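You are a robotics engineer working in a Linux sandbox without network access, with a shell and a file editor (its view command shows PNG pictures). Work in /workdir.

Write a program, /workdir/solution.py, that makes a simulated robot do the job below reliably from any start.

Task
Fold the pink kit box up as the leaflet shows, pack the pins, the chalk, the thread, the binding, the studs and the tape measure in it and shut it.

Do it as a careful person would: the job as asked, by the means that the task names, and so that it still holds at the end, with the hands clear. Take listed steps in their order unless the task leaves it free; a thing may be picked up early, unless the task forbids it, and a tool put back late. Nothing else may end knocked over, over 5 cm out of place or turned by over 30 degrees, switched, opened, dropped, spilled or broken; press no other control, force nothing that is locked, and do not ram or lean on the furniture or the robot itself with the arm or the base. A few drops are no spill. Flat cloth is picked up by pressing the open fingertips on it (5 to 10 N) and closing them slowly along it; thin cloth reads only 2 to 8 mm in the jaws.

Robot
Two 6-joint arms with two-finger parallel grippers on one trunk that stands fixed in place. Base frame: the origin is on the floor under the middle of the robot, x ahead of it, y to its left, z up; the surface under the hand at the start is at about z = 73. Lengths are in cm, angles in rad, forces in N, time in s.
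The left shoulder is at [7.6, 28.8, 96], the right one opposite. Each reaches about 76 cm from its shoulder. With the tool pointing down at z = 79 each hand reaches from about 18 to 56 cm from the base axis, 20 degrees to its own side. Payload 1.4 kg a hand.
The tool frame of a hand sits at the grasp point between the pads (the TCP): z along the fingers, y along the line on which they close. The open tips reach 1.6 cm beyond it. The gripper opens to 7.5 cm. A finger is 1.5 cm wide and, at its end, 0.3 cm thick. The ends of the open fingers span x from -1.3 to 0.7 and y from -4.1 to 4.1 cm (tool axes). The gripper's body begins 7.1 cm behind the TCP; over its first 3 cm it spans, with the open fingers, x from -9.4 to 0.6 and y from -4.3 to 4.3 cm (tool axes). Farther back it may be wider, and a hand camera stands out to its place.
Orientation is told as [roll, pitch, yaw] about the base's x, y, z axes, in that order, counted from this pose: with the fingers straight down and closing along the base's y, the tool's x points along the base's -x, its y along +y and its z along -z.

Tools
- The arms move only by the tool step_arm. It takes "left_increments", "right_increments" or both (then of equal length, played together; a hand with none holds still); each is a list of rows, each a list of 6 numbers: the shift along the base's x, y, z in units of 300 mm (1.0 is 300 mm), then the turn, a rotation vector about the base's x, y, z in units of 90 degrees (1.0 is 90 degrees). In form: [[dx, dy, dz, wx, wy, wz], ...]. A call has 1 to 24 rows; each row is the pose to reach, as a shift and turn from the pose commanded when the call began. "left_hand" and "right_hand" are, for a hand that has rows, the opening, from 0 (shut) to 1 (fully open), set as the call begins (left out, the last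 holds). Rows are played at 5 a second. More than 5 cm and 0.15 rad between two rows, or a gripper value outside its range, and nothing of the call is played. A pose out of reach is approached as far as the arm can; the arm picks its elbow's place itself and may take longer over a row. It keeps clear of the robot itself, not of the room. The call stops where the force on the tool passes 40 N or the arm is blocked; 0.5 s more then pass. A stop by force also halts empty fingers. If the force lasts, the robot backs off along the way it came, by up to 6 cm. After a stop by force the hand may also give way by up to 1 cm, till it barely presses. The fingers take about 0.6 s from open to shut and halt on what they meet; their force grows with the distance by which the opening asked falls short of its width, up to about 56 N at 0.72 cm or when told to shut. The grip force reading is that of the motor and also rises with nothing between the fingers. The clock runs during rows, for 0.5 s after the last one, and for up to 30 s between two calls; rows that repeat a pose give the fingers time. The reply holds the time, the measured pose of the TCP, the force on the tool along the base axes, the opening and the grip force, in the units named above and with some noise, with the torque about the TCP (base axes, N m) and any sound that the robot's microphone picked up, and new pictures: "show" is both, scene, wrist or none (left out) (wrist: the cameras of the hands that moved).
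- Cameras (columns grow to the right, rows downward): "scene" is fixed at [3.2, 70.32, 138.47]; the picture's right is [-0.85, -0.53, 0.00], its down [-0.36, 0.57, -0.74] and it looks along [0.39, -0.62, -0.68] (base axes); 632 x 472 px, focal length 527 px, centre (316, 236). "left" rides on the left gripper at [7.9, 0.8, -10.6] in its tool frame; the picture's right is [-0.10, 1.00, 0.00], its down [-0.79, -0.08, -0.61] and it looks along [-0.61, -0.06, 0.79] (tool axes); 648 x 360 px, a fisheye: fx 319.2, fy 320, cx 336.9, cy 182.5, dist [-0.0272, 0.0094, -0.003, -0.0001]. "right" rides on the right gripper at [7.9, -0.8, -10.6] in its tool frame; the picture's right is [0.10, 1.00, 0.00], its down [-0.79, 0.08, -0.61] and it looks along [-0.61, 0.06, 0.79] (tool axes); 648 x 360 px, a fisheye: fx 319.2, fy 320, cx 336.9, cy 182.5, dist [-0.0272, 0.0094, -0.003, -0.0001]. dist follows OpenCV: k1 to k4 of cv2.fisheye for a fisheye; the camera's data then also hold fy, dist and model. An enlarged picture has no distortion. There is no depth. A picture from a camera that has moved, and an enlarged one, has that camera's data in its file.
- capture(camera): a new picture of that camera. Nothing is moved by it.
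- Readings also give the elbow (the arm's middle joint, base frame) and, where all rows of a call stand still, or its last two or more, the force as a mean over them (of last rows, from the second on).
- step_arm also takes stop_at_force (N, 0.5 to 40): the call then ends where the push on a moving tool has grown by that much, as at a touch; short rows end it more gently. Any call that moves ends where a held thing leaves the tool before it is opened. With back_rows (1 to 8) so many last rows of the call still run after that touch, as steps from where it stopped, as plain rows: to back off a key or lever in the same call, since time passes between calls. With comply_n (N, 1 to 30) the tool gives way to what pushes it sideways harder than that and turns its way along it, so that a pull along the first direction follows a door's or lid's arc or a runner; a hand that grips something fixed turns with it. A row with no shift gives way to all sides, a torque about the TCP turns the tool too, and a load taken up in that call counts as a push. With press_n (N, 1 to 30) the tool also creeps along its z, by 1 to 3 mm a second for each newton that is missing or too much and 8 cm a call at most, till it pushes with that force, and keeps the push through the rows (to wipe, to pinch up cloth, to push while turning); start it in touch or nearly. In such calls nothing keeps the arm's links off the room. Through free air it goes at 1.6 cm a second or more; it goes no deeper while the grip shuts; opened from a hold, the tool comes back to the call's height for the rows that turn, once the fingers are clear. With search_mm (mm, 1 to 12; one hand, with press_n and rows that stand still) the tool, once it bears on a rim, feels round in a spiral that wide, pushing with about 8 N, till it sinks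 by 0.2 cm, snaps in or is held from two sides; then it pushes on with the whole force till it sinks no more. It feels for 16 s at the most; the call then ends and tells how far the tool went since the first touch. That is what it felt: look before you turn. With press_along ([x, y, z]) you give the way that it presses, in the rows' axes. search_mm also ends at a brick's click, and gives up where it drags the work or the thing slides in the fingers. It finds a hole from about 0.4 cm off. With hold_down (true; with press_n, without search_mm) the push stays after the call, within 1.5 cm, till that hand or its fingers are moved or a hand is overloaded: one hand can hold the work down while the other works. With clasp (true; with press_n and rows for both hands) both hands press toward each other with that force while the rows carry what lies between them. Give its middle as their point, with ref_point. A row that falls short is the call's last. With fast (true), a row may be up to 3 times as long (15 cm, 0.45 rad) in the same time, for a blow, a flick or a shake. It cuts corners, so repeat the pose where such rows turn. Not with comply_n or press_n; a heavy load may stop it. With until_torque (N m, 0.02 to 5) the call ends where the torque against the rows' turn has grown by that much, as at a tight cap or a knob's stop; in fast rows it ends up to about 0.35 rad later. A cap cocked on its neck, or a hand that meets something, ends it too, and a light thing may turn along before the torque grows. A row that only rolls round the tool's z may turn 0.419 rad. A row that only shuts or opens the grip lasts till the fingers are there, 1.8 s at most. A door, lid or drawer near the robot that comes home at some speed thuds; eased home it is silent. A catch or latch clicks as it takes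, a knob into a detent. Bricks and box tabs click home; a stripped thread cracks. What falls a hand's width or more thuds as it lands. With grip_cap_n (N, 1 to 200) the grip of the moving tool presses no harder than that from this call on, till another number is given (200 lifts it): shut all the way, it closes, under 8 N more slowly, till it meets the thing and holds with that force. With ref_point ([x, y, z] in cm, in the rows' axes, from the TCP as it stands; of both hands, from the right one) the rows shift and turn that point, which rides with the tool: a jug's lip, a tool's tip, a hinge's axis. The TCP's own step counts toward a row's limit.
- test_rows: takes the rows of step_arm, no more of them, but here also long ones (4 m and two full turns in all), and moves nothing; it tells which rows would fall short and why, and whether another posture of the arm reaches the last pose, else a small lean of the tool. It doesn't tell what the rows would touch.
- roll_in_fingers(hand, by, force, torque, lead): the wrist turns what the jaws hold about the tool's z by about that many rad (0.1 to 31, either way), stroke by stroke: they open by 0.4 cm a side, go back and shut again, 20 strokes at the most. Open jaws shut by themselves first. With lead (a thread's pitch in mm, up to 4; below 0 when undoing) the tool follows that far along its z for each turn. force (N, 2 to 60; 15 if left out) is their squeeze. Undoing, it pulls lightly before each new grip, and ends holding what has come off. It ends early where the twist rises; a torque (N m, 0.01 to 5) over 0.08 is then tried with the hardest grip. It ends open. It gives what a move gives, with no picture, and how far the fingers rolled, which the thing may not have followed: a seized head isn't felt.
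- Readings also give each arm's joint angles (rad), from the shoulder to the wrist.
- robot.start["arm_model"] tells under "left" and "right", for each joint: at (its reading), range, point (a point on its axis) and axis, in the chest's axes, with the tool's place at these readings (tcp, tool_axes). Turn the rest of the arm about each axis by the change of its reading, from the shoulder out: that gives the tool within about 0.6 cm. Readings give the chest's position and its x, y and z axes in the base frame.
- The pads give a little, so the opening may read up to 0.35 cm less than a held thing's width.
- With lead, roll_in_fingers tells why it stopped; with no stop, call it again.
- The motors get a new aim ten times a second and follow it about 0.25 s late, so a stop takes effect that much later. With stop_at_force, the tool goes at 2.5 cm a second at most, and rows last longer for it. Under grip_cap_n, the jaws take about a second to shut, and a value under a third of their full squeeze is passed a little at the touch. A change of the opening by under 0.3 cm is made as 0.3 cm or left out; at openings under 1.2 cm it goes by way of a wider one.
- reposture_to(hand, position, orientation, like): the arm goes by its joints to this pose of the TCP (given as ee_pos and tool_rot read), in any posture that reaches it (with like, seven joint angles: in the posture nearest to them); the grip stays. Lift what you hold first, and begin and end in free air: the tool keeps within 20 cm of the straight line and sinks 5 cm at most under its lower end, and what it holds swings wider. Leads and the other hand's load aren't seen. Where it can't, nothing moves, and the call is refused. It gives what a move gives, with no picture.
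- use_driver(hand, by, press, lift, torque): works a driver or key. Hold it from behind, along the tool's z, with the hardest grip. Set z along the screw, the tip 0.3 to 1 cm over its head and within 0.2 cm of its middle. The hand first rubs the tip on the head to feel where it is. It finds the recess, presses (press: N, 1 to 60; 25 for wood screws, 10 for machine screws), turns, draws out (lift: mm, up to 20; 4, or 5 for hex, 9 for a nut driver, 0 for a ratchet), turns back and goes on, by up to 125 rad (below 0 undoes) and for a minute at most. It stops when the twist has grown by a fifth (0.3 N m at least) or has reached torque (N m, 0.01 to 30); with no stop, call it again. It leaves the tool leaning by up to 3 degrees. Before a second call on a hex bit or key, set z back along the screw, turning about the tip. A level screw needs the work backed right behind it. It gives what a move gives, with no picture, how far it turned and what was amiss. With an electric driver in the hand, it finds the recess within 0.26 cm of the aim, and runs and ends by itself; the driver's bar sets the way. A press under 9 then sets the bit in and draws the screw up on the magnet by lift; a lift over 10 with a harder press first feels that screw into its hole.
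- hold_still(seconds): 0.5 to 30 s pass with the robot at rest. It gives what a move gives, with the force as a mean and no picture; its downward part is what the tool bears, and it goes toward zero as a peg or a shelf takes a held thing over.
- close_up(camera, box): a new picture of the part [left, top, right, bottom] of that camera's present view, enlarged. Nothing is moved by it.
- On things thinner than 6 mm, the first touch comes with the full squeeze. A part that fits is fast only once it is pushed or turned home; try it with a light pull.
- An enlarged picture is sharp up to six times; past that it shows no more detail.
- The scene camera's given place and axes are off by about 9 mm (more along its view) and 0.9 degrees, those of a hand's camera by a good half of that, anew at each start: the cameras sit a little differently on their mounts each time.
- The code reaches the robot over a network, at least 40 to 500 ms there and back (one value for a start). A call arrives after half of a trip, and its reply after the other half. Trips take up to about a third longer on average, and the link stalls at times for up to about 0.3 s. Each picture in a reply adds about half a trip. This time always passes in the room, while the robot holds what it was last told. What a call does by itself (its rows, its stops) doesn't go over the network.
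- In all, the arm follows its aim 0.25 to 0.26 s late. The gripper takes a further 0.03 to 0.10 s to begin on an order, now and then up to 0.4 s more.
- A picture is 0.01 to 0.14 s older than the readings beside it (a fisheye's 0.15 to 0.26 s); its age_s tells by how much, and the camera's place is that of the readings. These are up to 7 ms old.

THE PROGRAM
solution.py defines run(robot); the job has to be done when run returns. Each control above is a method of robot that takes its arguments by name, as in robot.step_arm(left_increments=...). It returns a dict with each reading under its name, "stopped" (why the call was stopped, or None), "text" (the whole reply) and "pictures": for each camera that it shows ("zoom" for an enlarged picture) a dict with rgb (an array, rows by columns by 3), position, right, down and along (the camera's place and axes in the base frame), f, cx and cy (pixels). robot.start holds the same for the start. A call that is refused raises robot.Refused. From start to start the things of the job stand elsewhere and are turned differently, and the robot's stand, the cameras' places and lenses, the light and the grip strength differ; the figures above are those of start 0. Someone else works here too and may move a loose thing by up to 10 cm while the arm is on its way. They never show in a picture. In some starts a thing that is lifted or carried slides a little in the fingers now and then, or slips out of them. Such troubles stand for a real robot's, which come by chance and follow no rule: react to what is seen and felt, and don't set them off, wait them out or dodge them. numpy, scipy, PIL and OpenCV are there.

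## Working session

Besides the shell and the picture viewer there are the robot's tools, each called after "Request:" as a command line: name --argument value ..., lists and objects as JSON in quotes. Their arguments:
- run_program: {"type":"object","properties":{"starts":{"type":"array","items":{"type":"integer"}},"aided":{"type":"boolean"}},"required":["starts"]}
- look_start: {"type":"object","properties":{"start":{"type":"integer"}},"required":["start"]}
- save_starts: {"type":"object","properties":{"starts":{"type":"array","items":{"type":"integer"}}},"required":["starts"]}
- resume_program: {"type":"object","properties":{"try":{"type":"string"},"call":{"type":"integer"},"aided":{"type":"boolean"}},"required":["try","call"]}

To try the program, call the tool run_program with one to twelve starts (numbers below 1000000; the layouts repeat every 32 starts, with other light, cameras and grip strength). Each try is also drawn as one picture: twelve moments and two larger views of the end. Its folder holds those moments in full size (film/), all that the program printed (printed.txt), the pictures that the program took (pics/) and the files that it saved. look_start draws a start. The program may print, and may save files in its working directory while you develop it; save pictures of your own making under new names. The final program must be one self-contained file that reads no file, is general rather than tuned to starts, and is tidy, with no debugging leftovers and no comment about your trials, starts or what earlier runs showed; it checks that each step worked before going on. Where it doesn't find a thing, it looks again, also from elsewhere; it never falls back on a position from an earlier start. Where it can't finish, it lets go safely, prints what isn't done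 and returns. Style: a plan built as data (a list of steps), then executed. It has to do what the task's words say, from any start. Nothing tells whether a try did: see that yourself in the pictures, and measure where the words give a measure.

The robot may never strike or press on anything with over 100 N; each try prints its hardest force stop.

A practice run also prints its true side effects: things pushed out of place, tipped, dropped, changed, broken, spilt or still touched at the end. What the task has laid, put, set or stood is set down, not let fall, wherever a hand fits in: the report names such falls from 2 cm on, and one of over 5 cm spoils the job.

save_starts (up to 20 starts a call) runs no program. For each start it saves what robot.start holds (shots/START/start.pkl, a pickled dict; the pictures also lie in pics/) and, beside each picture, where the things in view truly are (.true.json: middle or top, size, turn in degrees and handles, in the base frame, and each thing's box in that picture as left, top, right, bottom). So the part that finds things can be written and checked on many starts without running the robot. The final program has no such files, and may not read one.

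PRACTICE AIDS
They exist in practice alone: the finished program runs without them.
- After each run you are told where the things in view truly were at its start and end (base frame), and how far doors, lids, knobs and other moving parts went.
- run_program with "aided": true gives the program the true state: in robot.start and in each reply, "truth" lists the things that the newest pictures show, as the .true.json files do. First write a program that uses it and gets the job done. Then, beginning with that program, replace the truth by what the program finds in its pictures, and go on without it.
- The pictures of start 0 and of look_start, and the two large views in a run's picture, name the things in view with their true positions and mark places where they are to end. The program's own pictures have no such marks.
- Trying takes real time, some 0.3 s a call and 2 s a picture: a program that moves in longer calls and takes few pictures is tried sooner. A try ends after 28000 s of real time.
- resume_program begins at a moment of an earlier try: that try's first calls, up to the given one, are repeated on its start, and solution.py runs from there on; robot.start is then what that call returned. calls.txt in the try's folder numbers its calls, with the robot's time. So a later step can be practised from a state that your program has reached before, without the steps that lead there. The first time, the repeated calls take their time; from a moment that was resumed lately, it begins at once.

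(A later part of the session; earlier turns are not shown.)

View /tmp/a.png

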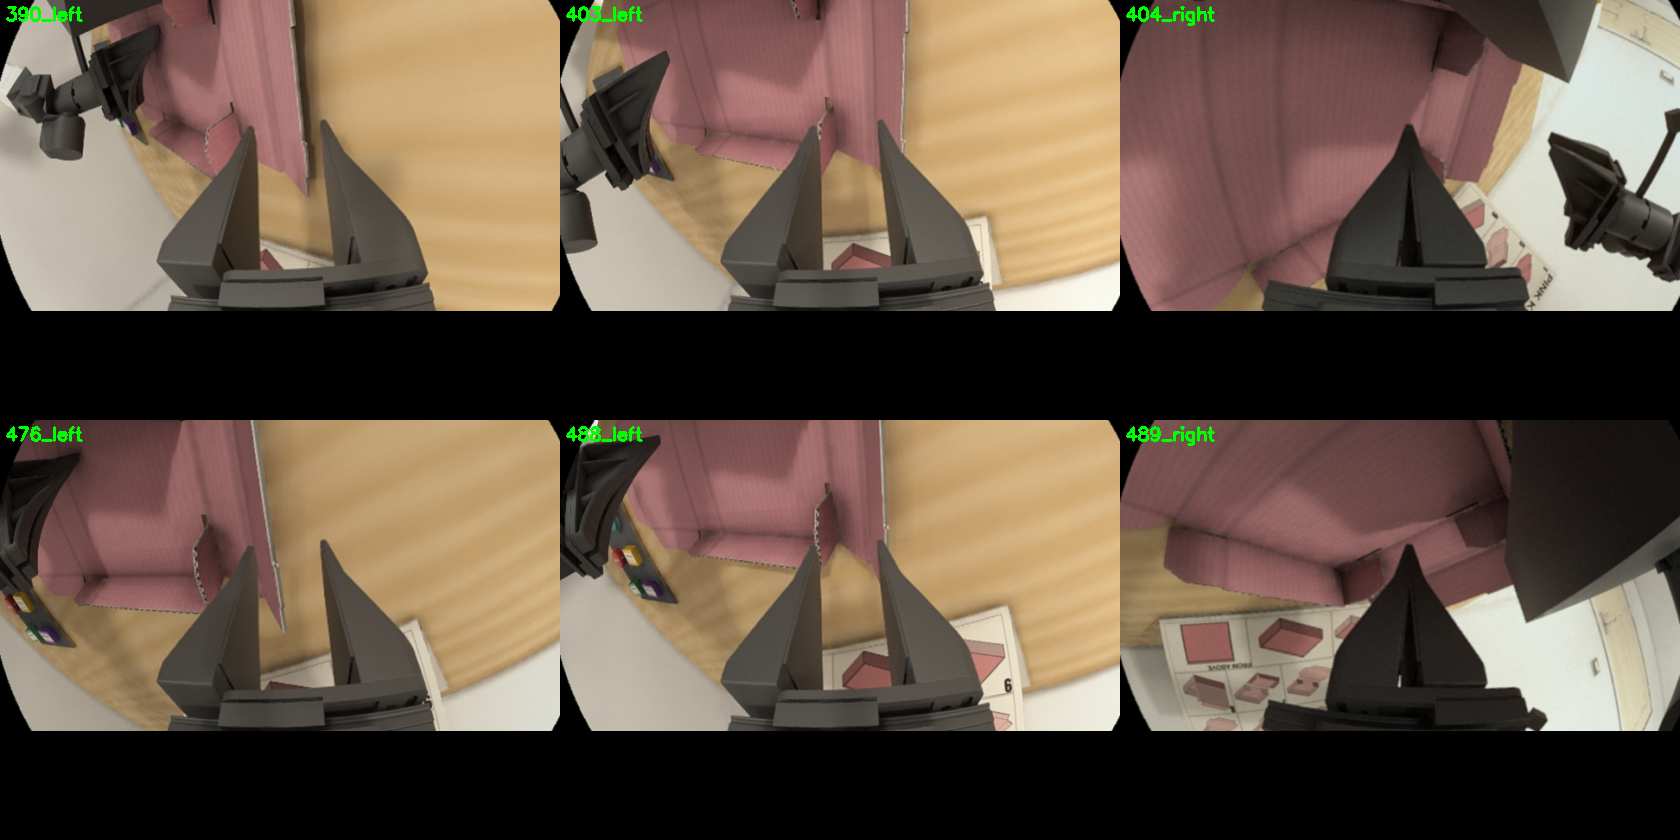

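```bash
cd /workdir && cat src/f_rig.py; cat src/dev.sh
```

```text
# ---------------------------------------------------------------- moving and looking

@dataclass(frozen=True)
class Aim:
    """A pose for a tool, and the force with which it is to press there, at a point given in its own frame."""
    pose: np.ndarray
    force: np.ndarray = field(default_factory=lambda: 0 * UP)
    point: np.ndarray = field(default_factory=lambda: TIP * UP)

    def within(self, T):
        return Aim(T @ self.pose, T[..., :3, :3] @ self.force, self.point)

    def shifted(self, by):
        return Aim(pose(self.pose[..., :3, 3] + by, self.pose[..., :3, :3]))

    def backed(self, by):
        return self.shifted(-by * self.pose[..., :3, 2])

    def leaning(self, hand):
        point = dot(self.pose[..., :3, :3], self.point[..., None, :]) + self.pose[..., :3, 3]
        return leaned(hand, joints(hand, self.pose), point, self.force)

    def command(self, hand):
        return self.leaning(hand)[0] if self.force.any() else joints(hand, self.pose)


def stacked(aims):
    return np.array([aim.pose for aim in aims])


def read_pose(reply, hand):
    return pose(reply[hand + '_ee_pos'], Rotation.from_euler('xyz', reply[hand + '_tool_rot']).as_matrix() @ FINGERS_DOWN)


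def spaced(*counts):
    """Even shares up to 1, at least as many as each of these counts."""
    count = np.ceil(max(1, *counts))
    return np.arange(1, count + 1) / count


def apart(a, b):
    """About how far the box's corners move between two spots."""
    return norm(a[..., :2] - b[:2]) + 0.25 * abs(wrap(a[..., 2] - b[2]))


def as_rows(start, poses):
    return (twist_to(start, poses) / ([30] * 3 + [np.pi / 2] * 3)).tolist()


class Arm:
    """What one arm was last told, all in terms of its own readings."""

    def __init__(self, hand, reply):
        self.hand = hand
        self.drag, self.trim = np.zeros((2, 6))
        self.restart(reply, doubt=0)

    def restart(self, reply, doubt=1):
        """Take the pose read for the command. After a stop that is in doubt, for the arm has eased since."""
        self.command, self.doubt = read_pose(reply, self.hand), doubt
        self.aim = Aim(self.command)

    def learn(self, reached):
        """Put the miss at the end of a move through free air down to the command, as far as that is in doubt, else to the joints."""
        self.command = twisted(self.command, self.doubt * twist_to(self.aim.pose, reached))
        q = within_limits(joints(self.hand, self.aim.pose))
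        miss = q - joints(self.hand, reached)
        # The bend of an elbow that is almost straight hardly moves the tool, so its miss tells little.
        miss -= np.interp(q[2], (0.45, 0.7), (1, 0)) * miss[2] * BENDING
        self.trim = np.clip(self.trim + 0.5 * (1 - self.doubt) * np.clip(miss, -0.03, 0.03), -0.03, 0.03)
        self.doubt *= 0.6

    def fell_short(self, text, path, commands):
        """The command has ended part way along the row that the reply names."""
        row, *lack = map(float, re.search(r'\(row (\d+):.*?short by ([\d.]+) cm and ([\d.]+) rad', text).groups())
        poses = np.array([[self.command, self.aim.pose], *zip(commands, stacked(path))])
        steps = twist_to(poses[int(row) - 1], poses[int(row)])
        weights = np.array([1, 20])
        lengths = weights * norm(steps[0].reshape(2, 3))
        share = np.clip(1 - weights * lack @ lengths / (lengths @ lengths + 1e-9), 0, 1)
        self.command, aim = twisted(poses[int(row) - 1], share * steps)
        self.aim, self.doubt = Aim(aim), 1

    def rows(self, aims, pace, rest):
        """The aims on the way through these, and the poses to command for them, ahead of the joints' friction."""
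        path = []
        for start, end in zip([self.aim] + aims, aims):
            step = twist_to(start.pose, end.pose)
            far = np.array([step, twist_to(*(chain(self.hand, aim.command(self.hand))[0] for aim in (start, end)))])
            point = end.point if end.force.any() else start.point
            path += [Aim(twisted(start.pose, t * step), start.force + t * (end.force - start.force), point)
                     for t in spaced(norm(far[:, :3]).max() / pace, norm(far[:, 3:]).max() / 0.115)]
        path += path[-1:] * rest
        aims, commands = [], [self.command]
        for aim, change in zip(path, np.diff([joints(self.hand, aim.pose) for aim in [self.aim] + path], axis=0)):
            self.drag = np.clip(self.drag + change / 0.003, -1, 1)
            q = within_limits(aim.command(self.hand) + FRICTION * self.drag + self.trim)
            step = twist_to(commands[-1], off_the_trunk(self.hand, chain(self.hand, q)[0]))
            shares = spaced(norm(step[:3]) / 4.8, norm(step[3:]) / 0.145)
            aims += [aim] * len(shares)
            commands += list(twisted(commands[-1], np.outer(shares, step)))
        return aims, np.array(commands[1:])


class Rig:
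    """The robot together with what is believed about it and the box."""

    def __init__(self, robot):
        self.robot, self.reply = robot, robot.start
        self.arms = {hand: Arm(hand, robot.start) for hand in HANDS}
        self.belief, self.worked = Belief(), Counter()
        self.room, self.things, self.packed = None, {}, {}
        self.clicks, self.refused = 0, []

    @property
    def frame(self):
        return lying(self.belief.spot)

    def tool(self, hand):
        return self.belief.true_tool(hand, read_pose(self.reply, hand))

    def local(self, hand):
        """A tool's pose in the box's frame."""
        return np.linalg.inv(self.frame) @ self.tool(hand)

    def width(self, hand):
        return self.reply[hand + '_grip_width']

    def call(self, name, **arguments):
        try:
            reply = getattr(self.robot, name)(**arguments)
        except self.robot.Refused as refusal:
            raise Trouble(f'refused: {refusal}')
        if 'left_ee_pos' in reply:
            for hand in HANDS:
                travel = joints(hand, read_pose(reply, hand)) - joints(hand, read_pose(self.reply, hand))
                self.belief.arm_moved(hand, abs(travel).sum())
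            self.reply = reply
        self.clicks += len(re.findall('click', reply['text']))
        if 'would meet' in reply['text']:
            self.refused.append(self.tool('right'))
        return reply

    def wait(self, seconds):
        self.call('hold_still', seconds=seconds)

    def move(self, hand, aims, pace=3.6, width=None, cap=None, rest=1, free=False):
        """Take a tool through aims in the base frame, at so many cm a row. A free move touches nothing, and is corrected."""
        arm = self.arms[hand]
        aims = [replace(aim, pose=self.belief.read_tool(hand, aim.pose)) for aim in aims] or [arm.aim]
        options = {} if width is None else {hand + '_hand': float(np.clip(width / JAWS, 0, 1))}
        options.update({} if cap is None else {'grip_cap_n': cap})
        self.pursue(arm, aims, pace, rest, options)
        for again in (True, True, False) if free else ():
            reached = read_pose(self.reply, hand)
            arm.learn(reached)
            if not again or norm((reached - arm.aim.pose)[:3, 3]) < 0.6:
                break
            self.pursue(arm, [arm.aim], pace, 2, {})

    def pursue(self, arm, aims, pace, rest, options):
        for _ in range(4):
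            aims = aims and self.play(arm, *arm.rows(aims, pace, rest), options)

    def play(self, arm, path, commands, options):
        """Send the rows. Card that shifts in the jaws may stop a call; then return the aims that are left."""
        for first in range(0, len(path), 24):
            before = self.reply
            reply = self.call('step_arm', **{arm.hand + '_increments': as_rows(arm.command, commands[first:first + 24])}, **options)
            if not reply['stopped'] and 'short' not in reply['text']:
                arm.aim, arm.command = path[first:first + 24][-1], commands[first:first + 24][-1]
                continue
            if not reply['stopped']:
                arm.fell_short(reply['text'], path[first:], commands[first:])
                raise Hindered('the arm fell short')
            other = self.arms[OTHER[arm.hand]]
            holding = other.aim
            arm.restart(reply)
            other.restart(before)
            if holding.force.any():
                with suppress(Halted):
                    self.pursue(other, [holding], 1, 1, {})
            if 'held thing' not in reply['stopped']:
                raise Halted(reply['stopped'])
            return path[first + int(re.search(r'row (\d+)', reply['stopped']).group(1)) - 1:]
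        return []

    def follow(self, hand, aims, **options):
        """As move, with aims in the box's frame."""
        self.move(hand, [aim.within(self.frame) for aim in aims], **options)

    def grip(self, hand, width, cap=None, rest=2):
        self.move(hand, [], width=width, cap=cap, rest=rest)

    def feel_card(self, complaint):
        """Make sure that the left hand's shut jaws have one sheet of card between them."""
        if not 0.05 < self.width('left') < 0.7:
            raise Trouble(complaint)

    def room_gap(self, middles, radii):
        return self.room.gap(middles, radii, max((thing.size[2] for name, thing in THINGS.items() if name not in self.packed), default=0))

    def clearances(self, hand, T):
        """For poses of a tool: its gaps to the trunk, the other arm, the table, the box and the surroundings."""
        at = arm_balls(hand, T)
        gaps = [trunk_gap(hand, T) - 0.5, arms_gap(hand, T, self.tool(OTHER[hand])) - 1.5, (at[..., 2] - ARM_RADII).min(-1) - TABLE]
        if self.room:
            gaps += [(card_gap(self.belief.frames(), at) - ARM_RADII).min(-1), self.room_gap(balls(hand, T), BALLS[:, 3])]
        return np.array(gaps)

    def flight(self, hand, goal, floor):
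        """The room to spare and the aims for a way through free air, by higher postures where the direct one is too tight."""
        offsets = self.belief.x[SLOT[hand][:6]]
        start, end = within_limits(joints(hand, self.tool(hand)) - offsets) + offsets, joints(hand, goal)

        def raised(q, reach, height):
            ahead = np.array([np.cos(q[0]), -SIGN[hand] * np.sin(q[0]), 0])
            place = SHOULDER[hand] * (1, 1, 0) + reach * ahead + height * UP
            return np.r_[joints(hand, pose(place, axes_of(-UP, -ahead)))[:5], q[5]]

        def lifted(height, back=0):
            return [joints(hand, Aim(T).backed(back).shifted(height * UP).pose) for T in (self.tool(hand), goal)]

        highs = (30, 86), (30, 93), (24, 93), (24, 102), (30, 106)
        detours = [[], lifted(4), lifted(9), lifted(2, 8)] + [[raised((start + end) / 2, *high)] for high in highs]
        detours += [[first, raised(first, *high), raised(last, *high), last] for first, last in (lifted(3), lifted(2, 8)) for high in highs]
        best = None
        for detour in detours:
            stops = [start, *detour, end]
            q = np.concatenate([np.linspace(a, b, int(abs(b - a).max() / 0.07) + 2)[1:] for a, b in zip(stops, stops[1:])])
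            path = chain(hand, np.r_[[start], q])[0]
            gaps = self.clearances(hand, path)
            gaps[2] -= floor
            ends = gaps[:, [0, -1], None] - 0.3
            away = norm(path[:, :3, 3] - path[[0, -1], None, :3, 3])
            wanted = np.maximum(np.minimum(ends.min(1), 2), np.minimum((ends + 0.3 * away).min(1), 0.5))
            comfort = np.clip(wanted - gaps, 0, np.maximum(wanted - 0.5, 0))
            spare = min((gaps - wanted + 0.7 * comfort).min(), 30 * joint_room(q[:-1] - offsets).min(initial=1))
            if best is None or spare > best[0]:
                best = spare, [Aim(T) for T in path[1:]]
            if spare >= 0:
                break
        return best

    def fly(self, hand, goal, width=None, floor=0):
        spare, path = self.flight(hand, goal, floor)
        if spare < -1.5:
            raise Hindered(f'no free way for the {hand} arm')
        self.move(hand, path, width=width, rest=2, free=True)

    def parked(self, hand):
        return norm(twist_to(self.tool(hand), PARKED[hand])[:3]) < 5

    def park(self, hand):
        """Take an arm out of the way, after the other one if that is idle and hinders it."""
        if self.parked(hand):
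            return
        if not self.parked(OTHER[hand]) and not self.arms[OTHER[hand]].aim.force.any():
            own, other = (self.flight(arm, PARKED[arm], 0)[0] for arm in (hand, OTHER[hand]))
            if own < min(0, other):
                self.fly(OTHER[hand], PARKED[OTHER[hand]])
        self.fly(hand, PARKED[hand])

    def picture(self, camera):
        view = View.of(camera, self.call('capture', camera=camera)['pictures'][camera])
        tool = None if camera == 'scene' else read_pose(self.reply, camera)
        true = self.belief.true_view(view, tool)
        hidden = np.any([true.fingers(self.tool(hand), self.width(hand)) if hand == camera
                         else true.cover(arm_balls(hand, self.tool(hand)), ARM_RADII) for hand in HANDS], 0)
        return Shot(view, tool, hidden, np.where(hidden, np.nan, pinkness(view.rgb)))

    @staticmethod
    def search(priors, shots):
        """The best fit of the box to these pictures, wherever it lies, if it is folded as in one of the priors."""
        guesses = []
        for prior, shot in product(priors, shots):
            near = prior.spot[:2] if prior.spot.any() else np.array([40.0, 0])
            for spot in likely_spots(prior.true_view(shot.view, shot.tool), shot.pink, prior.angles, near):
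                guesses.append(prior.copy())
                guesses[-1].expect_spot(spot)
        return Fit.best(sorted(guesses, key=lambda guess: sum(shot.overlap(guess) for shot in shots) @ (-1, 1))[:8], shots)

    def see(self, shots, doubts=()):
        """Measure the box, also trying out other angles (doubts) for some creases. Return how far it had shifted."""
        before = self.belief.copy()
        before.loosen(0.15, 0.4, 1.5)
        guesses = [before] + [before.supposing(doubt) for doubt in doubts]
        fit = Fit.best(guesses, shots).mended(shots, self.worked)
        if not fit.holds(0.65, 0.85):
            shots = [self.picture('scene')] + [shot for shot in shots if shot.view.camera != 'scene']
            for guess in guesses:
                guess.loosen(0.5, 1.5, 3)
            fit = Fit.best(guesses, shots).mended(shots, self.worked)
        if not fit.holds(0.65, 0.85):
            found = self.search(guesses, shots).mended(shots, self.worked)
            wanted = 0.6 if apart(found.belief.spot, before.spot) < 16 else 0.72
            fit = found if found.holds(wanted, 0.88, 100) and found.score > fit.score else fit
        if not fit.holds(0.5, 0.82):
            raise Trouble('the box is not to be made out')
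        self.belief = fit.belief
        return apart(self.belief.spot, before.spot)

    def look(self, *cameras, doubts=()):
        return self.see([self.picture(camera) for camera in cameras], doubts)
#!/bin/bash
# dev.sh "python lines" [RUN STATEPREFIX] : build with the overlay; with RUN, resume from a saved state (prints the call number)
cd /workdir/src; echo "$1" > /tmp/cfg.py
if [ -n "$2" ]; then python3 - "$2" "$3" >> /tmp/cfg.py <<'PY'
import sys,glob,pickle,base64,zlib,re,numpy as np
d=glob.glob('/workdir/runs/'+sys.argv[1].replace('_','_start')+('' if '_' in sys.argv[1] else '*'))[0]; f=sorted(glob.glob(d+'/state_'+sys.argv[2]+'*'))[0]; s=pickle.load(open(f,'rb'))
s['room']={k:v.astype('f4') for k,v in s['room'].items()}
L=[l.split() for l in open(d+'/calls.txt') if 'hold_still' in l]; l=min(L,key=lambda l:abs(float(l[1])-s['time']))
print(d.split('/')[-1],f.split('/')[-1],'call',l,file=sys.stderr)
print("DEV['resume']=pickle.loads(zlib.decompress(base64.b64decode(%r)))"%base64.b64encode(zlib.compress(pickle.dumps(s))))
PY
fi
./build.sh z_dev.py /tmp/cfg.py
```

```bash
cd /workdir && cat src/probe.py; cat src/z_dev.py; cat src/build.sh
```

```text
import cv2, numpy as np
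def run(robot):
    T={}
    for c in ('scene','left','right'):
        r=robot.capture(camera=c); p=r['pictures'][c]; cv2.imwrite(f'p_{c}.png',p['rgb'][...,::-1])
        if c=='scene': P=p
        for t in r['truth']: T[t['name'].replace('pink kit box ','')]=t
    r=robot.hold_still(seconds=0.5)
    print({n:round(t['now']) for n,t in T.items() if 'now' in t}, T['pink kit box']['centre'],T['pink kit box']['yaw'],T['pink kit box']['tilt'])
    print({k:np.round(v,2).tolist() for k,v in r.items() if any(s in k for s in ('force','width','ee_pos','tool_rot'))})
    d=np.array(T.get('wall top',T['pink kit box'])['centre'])-P['position']; u=P['cx']+P['f']*(d@P['right'])/(d@P['along']); v=P['cy']+P['f']*(d@P['down'])/(d@P['along'])
    u,v=np.clip(u,110,520),np.clip(v,82,388)
    cv2.imwrite('p_zoom.png',robot.close_up(camera='scene',box=[int(u-110),int(v-82),int(u+110),int(v+82)])['pictures']['zoom']['rgb'][...,::-1])


# ================================================================ development overlay
import pickle, time, base64, zlib
np.set_printoptions(precision=1, suppress=True, linewidth=200)
TRUTH, SEEN, LOG = {}, {}, []
DEV = dict(verbose=1, resume=None, stop=None, zoom=())
_call, _see, _mended = Rig.call, Rig.see, Fit.mended
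def short(n): return ''.join(w[0] for w in n.split())
def dev_call(self, name, **kw):
    r = _call(self, name, **kw)
    for t in r.get('truth', []):
        n = t['name'].replace('pink kit box ', '').replace('lid wing', 'wing'); TRUTH[n] = t; SEEN[n] = self.reply['time']
    if 'click' in r['text'] or 'thud' in r['text']: note(self, [l for l in r['text'].split('\n') if 'click' in l or 'thud' in l])
    if name == 'step_arm' and (r['stopped'] or 'short' in r['text']): note(self, 'STOP', r['stopped'], [l[:150] for l in r['text'].split('\n') if 'short' in l])
    return r
def note(rig, *a): print(f"{rig.reply['time']:.0f}", *a, file=open('detail.txt', 'a'))
def dev_mended(self, shots, worked):
    f = _mended(self, shots, worked); DEV['fit'] = f"{f.share:.2f}" + ('' if f is self else ' MENDED') + ''.join(f' !{short(n)}{a:.0f}/{s:.0f}' for n, a, s in zip(PANELS, f.agree, f.shown) if s > 10 and a < .5 * s); return f
Fit.mended = dev_mended
def status(rig):
    t = TRUTH.get('pink kit box'); s = rig.belief.spot; o = f'({s[0]:.0f},{s[1]:.0f},{wrap(s[2]):.0f})'
    if t:
        e = s - [*t['centre'][:2], t['yaw']]; e[2] = wrap(e[2]); o += f' e{e}' + (f" tilt{t['tilt']}" if t['tilt'] else '')
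    for n, a in rig.belief.angles.items():
        v = TRUTH.get(n, {}).get('now', np.nan); fresh = SEEN.get(n, -9) > rig.reply['time'] - 3
        if fresh and abs(a - v) > 6 or abs(a - rig.told.get(n, 0)) > 3.5 or (fresh and abs(v - rig.told.get(n + '!', 0)) > 3.5):
            o += f" {short(n)}={a:.0f}/{v:.0f}{'' if fresh else '?'}"; rig.told[n] = a
            if fresh: rig.told[n + '!'] = v
    return o
def dev_see(self, shots, doubts=()):
    b = self.belief.copy()
    try: return _see(self, shots, doubts)
    finally:
        note(self, 'see', ''.join(s.view.camera[0] for s in shots), DEV.get('fit'), status(self))
        LOG.append((self.reply['time'], b, [(replace(s.view, rgb=cv2.imencode('.png', s.view.rgb)[1]), s.tool, np.packbits(s.hidden)) for s in shots], doubts, self.belief.copy(), dict(TRUTH), dict(SEEN)))
        pickle.dump([(t, (b.x, b.P), [(v.__dict__, tl, h) for v, tl, h in s], d, (a.x, a.P), T, S) for t, b, s, d, a, T, S in LOG[-1:]][0], open('looks.pkl', 'ab')); LOG.clear()
Rig.call, Rig.see, Rig.told = dev_call, dev_see, {}
def peek(rig, tag, *hands, cams=('scene', 'left', 'right')):
    for c in cams: rig.call('capture', camera=c)
    t = TRUTH.get('pink kit box', {})
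    note(rig, ' *', tag, np.round((np.linalg.inv(rig.frame) @ [*t['centre'], 1])[:2], 1), t.get('yaw'), t.get('tilt') or '', ' '.join(f"{short(n)}={v['now']:.0f}" for n, v in TRUTH.items() if 'now' in v and SEEN[n] > rig.reply['time'] - 1.5 and any(k in n for k in DEV.get('only', ('',)))),
         *[f"{h[0]}: F{(rig.frame[:3, :3].T @ rig.reply[h + '_wrist_force']).round().astype(int)} w{rig.width(h)} off{(np.linalg.inv(rig.frame)[:3, :3] @ (read_pose(rig.reply, h) - rig.arms[h].aim.pose)[:3, 3])}" for h in hands])
def zoom(rig, name, size=34):
    p = View.of('scene', rig.call('capture', camera='scene')['pictures']['scene']); P = rig.frame[:3, 3] + 4 * UP
    u, v = p.project(P); w = min(315, p.focal[0] * size / 2 / norm(P - p.origin)); h = min(235, w * .75); u, v = np.clip(u, w, 632 - w), np.clip(v, h, 472 - h)
    cv2.imwrite(f"z{rig.reply['time']:05.0f}_{name}.png", rig.call('close_up', camera='scene', box=[int(u - w), int(v - h), int(u + w), int(v + h)])['pictures']['zoom']['rgb'][..., ::-1])
def save(rig, at, plan):
    rig.wait(.5)
    d = dict(at=at, first=plan[0].crease.split()[0], belief=(rig.belief.x, rig.belief.P), room=rig.room.__dict__, things=rig.things, packed=rig.packed, truth=TRUTH, time=rig.reply['time'],
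             arms={h: {**a.__dict__, 'aim': a.aim.__dict__} for h, a in rig.arms.items()})
    pickle.dump(d, open(f"state_{at:02d}_{rig.reply['time']:06.1f}.pkl", 'wb'))
class Stop(BaseException): pass
_prepare, _slide, _execute, _survey, _plan = Site.prepare, Site.slide, execute, Bench.survey, best_plan
def dev_prepare(self, steps):
    at = self.plan.index(steps[0])
    if DEV['stop'] is not None and at >= DEV['stop']: save(self, at, self.plan); raise Stop
    save(self, at, self.plan); t = self.reply['time']; way = _prepare(self, steps); c = way.choice
    if self.reply['time'] > t: save(self, at, self.plan)
    c = c[0] if isinstance(c, tuple) and isinstance(c[0], Section) else c; c = getattr(c, 'section', c); c = (np.round(c.origin, 1).tolist(), c.facing, c.pitch) if isinstance(c, Section) else c if len(str(c)) < 50 else ''
    note(self, '==', at, steps[0], c, f'{self.rate(way, self.frame[None])[0]:.1f}'); return way
def dev_slide(self, handle, path):
    note(self, 'slide', handle.choice and (handle.choice[0], handle.choice[1].section.pitch), path[0], path[-1]); _slide(self, handle, path)
def dev_execute(rig, plan):
    rig.plan = plan
    for s in plan[:DEV.get('at', DEV['resume']['at']) if DEV['resume'] else 0]: rig.worked |= Counter(s.outcome)
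    return _execute(rig, plan, DEV.get('at', DEV['resume']['at']) if DEV['resume'] else 0)
Site.prepare, Site.slide, execute = dev_prepare, dev_slide, dev_execute
def dev_survey(rig):
    d = DEV['resume']
    if not d: _survey(rig); note(rig, 'things', {n: (round(float(norm(s[:2] - TRUTH[n]['centre'][:2])), 1) if n in TRUTH else s) for n, (s, f) in rig.things.items()}); return
    rig.belief = Belief(*d['belief']); rig.room = Room.__new__(Room); rig.room.__dict__.update(d['room']); rig.things, rig.packed = d['things'], d['packed'] or {}; TRUTH.update(d['truth']); SEEN.update(dict.fromkeys(TRUTH, -9))
    for h, a in d['arms'].items(): rig.arms[h].__dict__.update(a, aim=Aim(**a['aim']))
    rig.told.update(rig.belief.angles); rig.told.update({n + '!': a for n, a in rig.belief.angles.items()})
def best_plan(rig):
    d = DEV['resume']; return make_plan(d['first'], OTHER[d['first']]) if d else _plan(rig)
Bench.survey = dev_survey
_run, _print = run, print
def print(*a, **k):
    _print(*a, **k)
    if 'file' not in k: _print(*a, file=open('detail.txt', 'a'))
def run(robot):
    try: _run(robot)
    except Stop: print('stopped')
    print('cpu', round(time.process_time()))
_move, _wait = Rig.move, Rig.wait
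def traced(rig): return getattr(rig, 'tracing', False)
def dev_move(self, hand, aims, **kw):
    try:
        _move(self, hand, aims, **kw); off = (read_pose(self.reply, hand) - self.arms[hand].aim.pose)[:3, 3]
        if kw.get('free'): print(hand[0], round(self.reply['time']), *off.round(2), *np.degrees(self.arms[hand].trim).round(2), *joints(hand, self.arms[hand].aim.pose).round(2), file=open('free.txt', 'a'))
    finally:
        if traced(self):
            import inspect; f = [x for x in inspect.stack()[1:] if x.function not in ('follow', 'grip', 'move')][0]
            if f.function not in ('fly',):
                peek(self, f"{f.function[:4]}:{f.lineno}", *DEV.get('hands', [hand]), cams=DEV.get('cams', ('scene', hand)))
                if DEV.get('zooms') and hand in DEV.get('zoomhand', HANDS): zoom(self, f'{f.lineno}', DEV['zooms'])
def dev_wait(self, s):
    _wait(self, s)
    if traced(self) and s > 1: peek(self, f'wait{s}', 'left', cams=DEV.get('cams', ('scene', 'left')))
Rig.move, Rig.wait = dev_move, dev_wait
_prep2 = Site.prepare
def dev_prepare2(self, steps):
    self.tracing = False
    if DEV.get('once') and self.__dict__.setdefault('begun', []).count(steps[0]) >= DEV['once']: save(self, self.plan.index(steps[0]), self.plan); raise Stop
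    way = _prep2(self, steps); self.__dict__.setdefault('begun', []).append(steps[0]); self.tracing = self.plan.index(steps[0]) in DEV.get('trace', ()); return way
Site.prepare = dev_prepare2
_spot = Bench.spot_thing
def dev_spot(self, name, views, miss, *a):
    ok = _spot(self, name, views, miss, *a)
    if hasattr(self, 'plan'):
        t = TRUTH.get(name); s = self.things.get(name, [0 * UP])[0]; fits = [round(f[0], 2) for v in views for f in find_thing(v, THINGS[name], self.foot_at)]
        note(self, ' thing', name, ok, np.array(fits).round(2).tolist(), t and np.r_[s[:2] - t['centre'][:2], wrap(2 * (s[2] - t['yaw'])) / 2 * (not THINGS[name].round)], t and t['tilt'] or '', self.packed.get(name, ''))
    return ok
Bench.spot_thing = dev_spot
_fly = Rig.fly
def dev_fly(self, hand, goal, width=None, floor=0):
    try: _fly(self, hand, goal, width, floor)
    except Trouble as t:
        if 'no free way' in str(t):
            pickle.dump(dict(belief=(self.belief.x, self.belief.P), room=self.room and self.room.__dict__, packed=self.packed, things=self.things, reply={k: v for k, v in self.reply.items() if k != 'pictures'}, hand=hand, goal=goal, floor=floor), open(f"noway_{self.reply['time']:06.1f}.pkl", 'wb'))
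        raise
Rig.fly = dev_fly
_call3 = Rig.call
def dev_call3(self, name, **kw):
    r = _call3(self, name, **kw)
    if DEV.get('calls') and name != 'capture':
        rows = {k[0]: len(v) for k, v in kw.items() if 'increments' in k}
        note(self, '  call', name[:4], rows, *[f"| {h[0]} z{self.reply[h + '_ee_pos'][2]:.1f} F{np.round(self.reply[h + '_wrist_force']).astype(int)} cmd-{twist_to(read_pose(self.reply, h), self.arms[h].command) * [1, 1, 1, 57, 57, 57] if h[0] not in rows else ''}" for h in HANDS])
    return r
Rig.call = dev_call3
_straddle = Handling.straddle
def dev_straddle(self, rig, hold):
    p = _straddle(self, rig, hold); note(rig, ' rise', round((p.pose - self.pick(rig, hold).pose)[2, 3], 2), 'room', round(self.finger_room(rig, hold), 1), (rig.tool(hold.hand) - p.pose)[:3, 3].round(2).tolist()); return p
Handling.straddle = dev_straddle
_feel = Rig.feel_card
def dev_feel(self, complaint):
    print(round(self.reply['time']), self.width('left'), complaint, file=open('widths.txt', 'a')); _feel(self, complaint)
Rig.feel_card = dev_feel
#!/bin/bash
# build.sh [overlay.py ...] : concatenate the sources (and development overlays) into solution.py
cd /workdir/src; cat [a-k]_*.py "$@" > ../solution.py; python3 -m py_compile ../solution.py && wc -l ../solution.py; rm -rf ../__pycache__
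```

View /workdir/runs/125_start292/film/10_1001s.png

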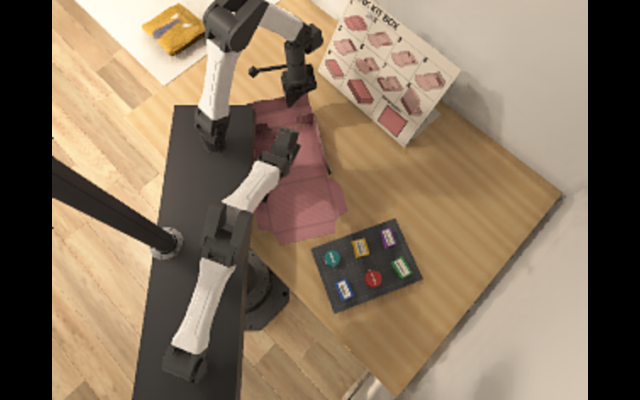

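```bash
cd /workdir && cp src/probe.py solution.py
```

```text
(no output)
```

Request:
resume_program --try "125_start292" --call 359 --aided true

```text
start 292: the program ran to its end; ended at 896 s after 5 calls; force stops 0; side effects: kit box is still touched; kit box inner is still touched; picture: runs/126_start292/film.png
truly, at the start (base frame, cm): pink kit box middle [30.0, 17.3, 73.1], turned -55.0 degrees; pins middle [43.3, -11.4, 74.8], turned 114.0 degrees; pink kit box inside top [30.1, 17.4, 73.3], turned -55.0 degrees; chalk middle [48.6, 0.7, 74.7], turned 104.0 degrees; thread middle [60.3, -5.3, 74.8], turned 118.0 degrees; binding middle [57.0, 3.8, 74.8], turned 107.0 degrees; studs middle [40.1, -2.3, 74.8], turned 110.0 degrees; tape measure middle [51.7, -8.1, 74.8], turned 110.0 degrees; pink kit box back wall middle [38.7, 23.3, 73.1], turned to -0.0 degrees (shut 90.0, open 0.0); pink kit box right side middle [37.4, 6.5, 73.1], turned to 0.0 degrees (shut 90.0, open 0.0); pink kit box right back ear middle [46.0, 12.5, 73.1], turned to 0.0 degrees (shut 90.0, open 0.0); pink kit box front wall middle [21.2, 11.3, 73.1], turned to -0.0 degrees (shut 90.0, open 0.0); pink kit box right front ear middle [28.5, 0.4, 73.1], turned to -0.0 degrees (shut 90.0, open 0.0); pink kit box lid middle [47.0, 29.0, 73.1], turned to 0.0 degrees (shut 90.0, open 0.0); pink kit box wall top middle [19.0, 9.7, 73.1], turned to -0.0 degrees (shut 90.0, open 0.0); pink kit box left side middle [22.6, 28.1, 73.1], turned to 0.0 degrees (shut 90.0, open 0.0)
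truly, at the end (base frame, cm): pink kit box middle [27.0, 34.9, 73.7], turned -168.0 degrees; pins middle [43.3, -11.4, 74.8], turned 114.0 degrees; pink kit box inside top [27.0, 34.7, 73.8], turned -168.0 degrees; chalk middle [48.6, 0.7, 74.7], turned 104.0 degrees; thread middle [60.3, -5.3, 74.8], turned 118.0 degrees; binding middle [57.0, 3.8, 74.8], turned 107.0 degrees; studs middle [40.1, -2.3, 74.8], turned 110.0 degrees; tape measure middle [51.7, -8.1, 74.8], turned 110.0 degrees; pink kit box inner wall middle [24.7, 45.5, 80.7], turned to 44.2 degrees (shut 90.0, open 0.0); pink kit box wall top middle [24.6, 45.9, 78.2], turned to 8.6 degrees (shut 90.0, open 0.0); pink kit box back wall middle [29.2, 24.5, 73.2], turned to 3.2 degrees (shut 90.0, open 0.0); pink kit box front wall middle [24.9, 44.3, 76.0], turned to 48.1 degrees (shut 90.0, open 0.0); pink kit box right back ear middle [18.4, 22.1, 75.4], turned to -6.6 degrees (shut 90.0, open 0.0); pink kit box right side middle [16.4, 32.4, 76.0], turned to 85.8 degrees (shut 90.0, open 0.0); pink kit box right front ear middle [17.7, 40.6, 76.6], turned to 92.0 degrees (shut 90.0, open 0.0); pink kit box left front ear middle [33.0, 44.2, 76.7], turned to 85.5 degrees (shut 90.0, open 0.0)
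truly, parts that move: pink kit box back wall turns from 90 (shut) to 0 (open) degrees: -0 at the start, -1.6 to 3.2 on the way, 3.2 at the end; pink kit box right side turns from 90 (shut) to 0 (open) degrees: 0 at the start, 0 to 143.8 on the way, 85.8 at the end; pink kit box right back ear turns from 90 (shut) to 0 (open) degrees: 0 at the start, -17.9 to 0.2 on the way, -6.6 at the end; pink kit box front wall turns from 90 (shut) to 0 (open) degrees: -0 at the start, -0.2 to 48.1 on the way, 48.1 at the end; pink kit box right front ear turns from 90 (shut) to 0 (open) degrees: -0 at the start, -17.6 to 154.3 on the way, 92 at the end; pink kit box lid turns from 90 (shut) to 0 (open) degrees: 0 at the start, -0.1 to 1.8 on the way, -0 at the end; pink kit box wall top turns from 90 (shut) to 0 (open) degrees: -0 at the start, -0.4 to 14 on the way, 8.6 at the end; pink kit box left side turns from 90 (shut) to 0 (open) degrees: 0 at the start, 0 to 145 on the way, 86.8 at the end
{'inner wall': 44, 'wall top': 9, 'back wall': 3, 'front wall': 48, 'right back ear': -7, 'right side': 86, 'right front ear': 92, 'left front ear': 86} [27.0, 34.9, 73.7] -168.0 3
{'left_ee_pos': [24.84, 44.49, 82.8], 'left_tool_rot': [0.26, 0.04, 0.2], 'left_wrist_force': [-1.8, 13.8, -4.3], 'left_mean force': [-2.05, 13.66, -4.96], 'left_grip_width': 0.28, 'left_grasp_force': 36.5, 'right_ee_pos': [25.32, 27.72, 74.75], 'right_tool_rot': [0.78, 0.1, 0.37], 'right_wrist_force': [-1.1, -0.8, 11.6], 'right_mean force': [-0.7, -1.89, 11.35], 'right_grip_width': 0.0, 'right_grasp_force': 31.0}
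```

```bash
cd /workdir && cp bak/final_123.py solution.py; ls -t runs | head -2
```

```text
126_start292
125_start258
```

```bash
cd /workdir && for d in runs/1[012]*_start*; do [ -f $d/detail.txt ] || continue; awk -v n=${d#runs/} '/== 7 /{on=1; c++; printf "%s %s %s ", (c==1? "\n" n : ""), "|", $NF} /== 8 /{on=0} on && /see lr/{s=$0; sub(/.*see lr/,"",s); printf "%s", s}' $d/detail.txt; done | sed -e 's/ e\[[^]]*\]//g' | cut -c1-210
```

```text
100_start100 | 1.3  0.91 (26,35,-176) fw=40/40 | 1.4  0.87 (26,35,-177) | 1.4  0.87 (26,35,-177) | 1.4  0.89 (26,35,-178) | 1.4  0.88 (26,35,-178)
100_start68 | 1.2  | 1.0  0.72 MENDED !f1/13 !rs11/35 !rbe7/26 (28,36,-158) fw=24/21 | 1.0  0.88 (29,36,-158) fw=50/48 iw=16/15
100_start98 | 1.4  0.86 (32,29,171) fw=50/51
102_start100 | 1.0  0.71 !fw0/11 !iw16/50 !lfe17/39 (30,35,-130) fw=11/5 iw=23/51 | 1.4  0.94 (30,33,170) fw=51/52 iw=25/25
102_start66 | 1.6  0.90 (32,30,169) fw=45/46? iw=24/21
102_start68 | 1.2  0.96 (28,36,-159) fw=17/22 iw=32/24 | 1.1  0.85 (29,36,-160) fw=47/45 iw=14/14
102_start98 | 0.9  0.85 (33,30,167) fw=47/48
104_start105 | 2.0  0.91 (38,27,-179) fw=47/50? iw=24/20
104_start106 | 0.9  0.90 (39,33,-175) fw=49/51 iw=23/19
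104_start107 | 1.1  0.79 (34,33,-169) fw=49/51 iw=26/22
104_start108 | 2.0  0.85 MENDED (38,26,173) fw=49/51? iw=24/20
104_start109 | 1.6  0.88 (40,29,-177) fw=47/49 iw=26/20
104_start111 | 1.9  0.82 !lfe10/31 (38,24,174) fw=49/51 iw=25/18
104_start112 | 2.0  0.87 (37,26,168) fw=48/51 iw=24/19
104_start113 | 2.0  0.79 !lfe17/36 (39,26,-177) fw=47/47
104_start114 | 1.8  0.91 (35,30,-166) fw=50/50
104_start115 | 0.8  0.84 !lfe15/31 (34,35,-167) fw=47/49 iw=26/20
104_start116 | 1.3  0.91 (38,31,176) fw=46/47 iw=24/21
110_start117 | 2.0  0.94 (38,24,172) fw=49/50 iw=23/21
110_start118 | 1.0  0.76 !f0/27 !rs12/36 !rbe7/26 (35,34,-169) fw=50/51
110_start119 | 1.6  0.90 (32,32,-164) fw=47/48 iw=22/18
110_start120 | 1.9  0.81 !wt12/28 (38,28,179) fw=49/49
110_start121 | 2.0  0.82 !lfe10/33 (39,20,178) fw=50/49
110_start122 | 1.0  0.87 !lfe15/31 (41,31,-169) fw=47/49
110_start123 | 2.0  0.90 (38,25,172) fw=47/48
110_start124 | 1.7  0.81 (39,27,177) fw=49/51
110_start125 | 1.3  0.91 (38,30,175) fw=46/48
110_start126 | 1.6  0.83 (38,29,176) fw=47/49 iw=25/19
110_start127 | 1.4  0.88 (38,30,178) fw=48/48
110_start128 | 2.0  0.88 (40,24,-174) fw=48/50
117_start141 | 1.9  0.90 (39,28,-179) fw=47/49 iw=24/19
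117_start142 | 1.9  0.86 !lfe15/31 (37,29,174) fw=47/47 iw=23/20
117_start143 | 2.0  0.91 (38,23,172) fw=47/48
117_start144 | 2.0  0.90 (37,26,167) fw=49/51
117_start145 | 2.0  0.92 (38,25,-178) fw=47/47
117_start146 | 2.0  0.87 (37,26,174) fw=49/51
117_start147 | 1.3  0.92 (35,32,-178) fw=49/51 iw=23/17
117_start148 | 1.1  0.88 (40,30,176) fw=48/50
117_start149 | 2.0  0.92 (36,26,172) fw=48/49
117_start150 | 1.0  0.90 MENDED (35,33,-170) fw=53/51 iw=18/22
117_start151 | 1.7  0.83 !lfe15/37 (39,28,178) fw=49/49
117_start152 | 2.0  0.88 (38,27,178) fw=48/48
120_start145 | 2.0  0.92 (39,27,-177) fw=47/48
120_start147 | 1.0  0.82 (35,34,-167) fw=51/48 iw=18/24
120_start153 | 2.0  0.94 (39,22,179) fw=49/50
120_start154 | 1.0  0.88 !rbe3/23 (40,31,-176) fw=46/47
120_start155 | 1.9  0.87 (38,28,177) fw=50/51 rbe=-5/-10
120_start156 | 1.7  0.87 (39,29,177) fw=47/47
120_start157 | 1.6  0.88 (39,29,-179) fw=50/50 iw=24/23
120_start158 | 1.7  0.94 (37,29,176) fw=48/49
120_start159 | 1.6  0.86 (38,29,177) fw=46/48 iw=26/20
120_start160 | 2.0  0.83 (40,25,-174) fw=48/49 iw=25/20
120_start162 | 1.0  0.82 !f1/14 !rs17/37 (31,35,-159) fw=47/48 iw=25/20
120_start164 | 1.3  0.91 (29,34,172) fw=51/51?
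121_start153 | 1.8  0.83 (38,27,178) fw=48/49 iw=25/20
121_start161 | 2.0  0.86 (36,25,173) fw=52/51 iw=18/19
121_start163 | 2.0  0.94 (45,21,-135) fw=51/51
121_start164 | 0.9  0.91 (34,35,-129) fw=4/5 iw=46/44 | 1.1  | 0.9  | 0.8  0.94 (29,37,-165) fw=52/51 iw=20/26
121_start165 | 1.4  0.87 (39,30,-178) fw=48/50 iw=25/19
121_start166 | 1.7  0.92 (36,30,-170) fw=49/50 iw=22/20
121_start167 | 0.5  0.91 !lfe5/15 (42,15,-143) fw=48/48 iw=26/23
121_start168 | 2.0  0.84 (38,26,174) fw=46/48 iw=25/18
121_start169 | 2.0  0.91 !fw5/11 (39,25,178) fw=50/51
121_start170 | 0.8  0.91 (35,35,-170) fw=48/49
121_start194 | 1.0  0.86 (33,30,166) fw=45/48 iw=23/16
121_start196 | 0.7  0.89 (33,36,-128) fw=-1/4 iw=20/46 | 0.8  0.86 !iw20/52 !l7/18 (33,36,-126) fw=15/5 iw=35/48 rs=82/80 | 1.3  0.86 !rbe4/13 (29,34,173) fw=54/50 iw=16/26
122_start163 | 2.0  0.86 !rbe9/20 (46,21,-135) fw=48/48 iw=22/21
122_start164 | 1.3  0.93 (27,35,179) fw=48/49
122_start171 | 1.0  0.88 (35,34,-173) fw=48/49
122_start172 | 2.0  0.84 (38,27,173) fw=43/44
122_start173 | 1.8  0.88 (39,28,-179) fw=48/48
122_start174 | 2.0  0.88 (37,25,169) fw=47/49
122_start175 | 1.9  0.87 MENDED (35,30,-170) fw=51/48
122_start176 | 2.0  0.77 (37,26,168) fw=52/48 iw=14/23
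122_start177 | 2.0  0.94 (35,25,-174) fw=49/49
122_start178 | 1.9  0.87 (37,27,176) fw=44/47 iw=26/20
122_start179 | 2.0  0.83 (30,30,174) fw=49/51
122_start228 | 0.9  0.92 (28,35,177) fw=49/50
```

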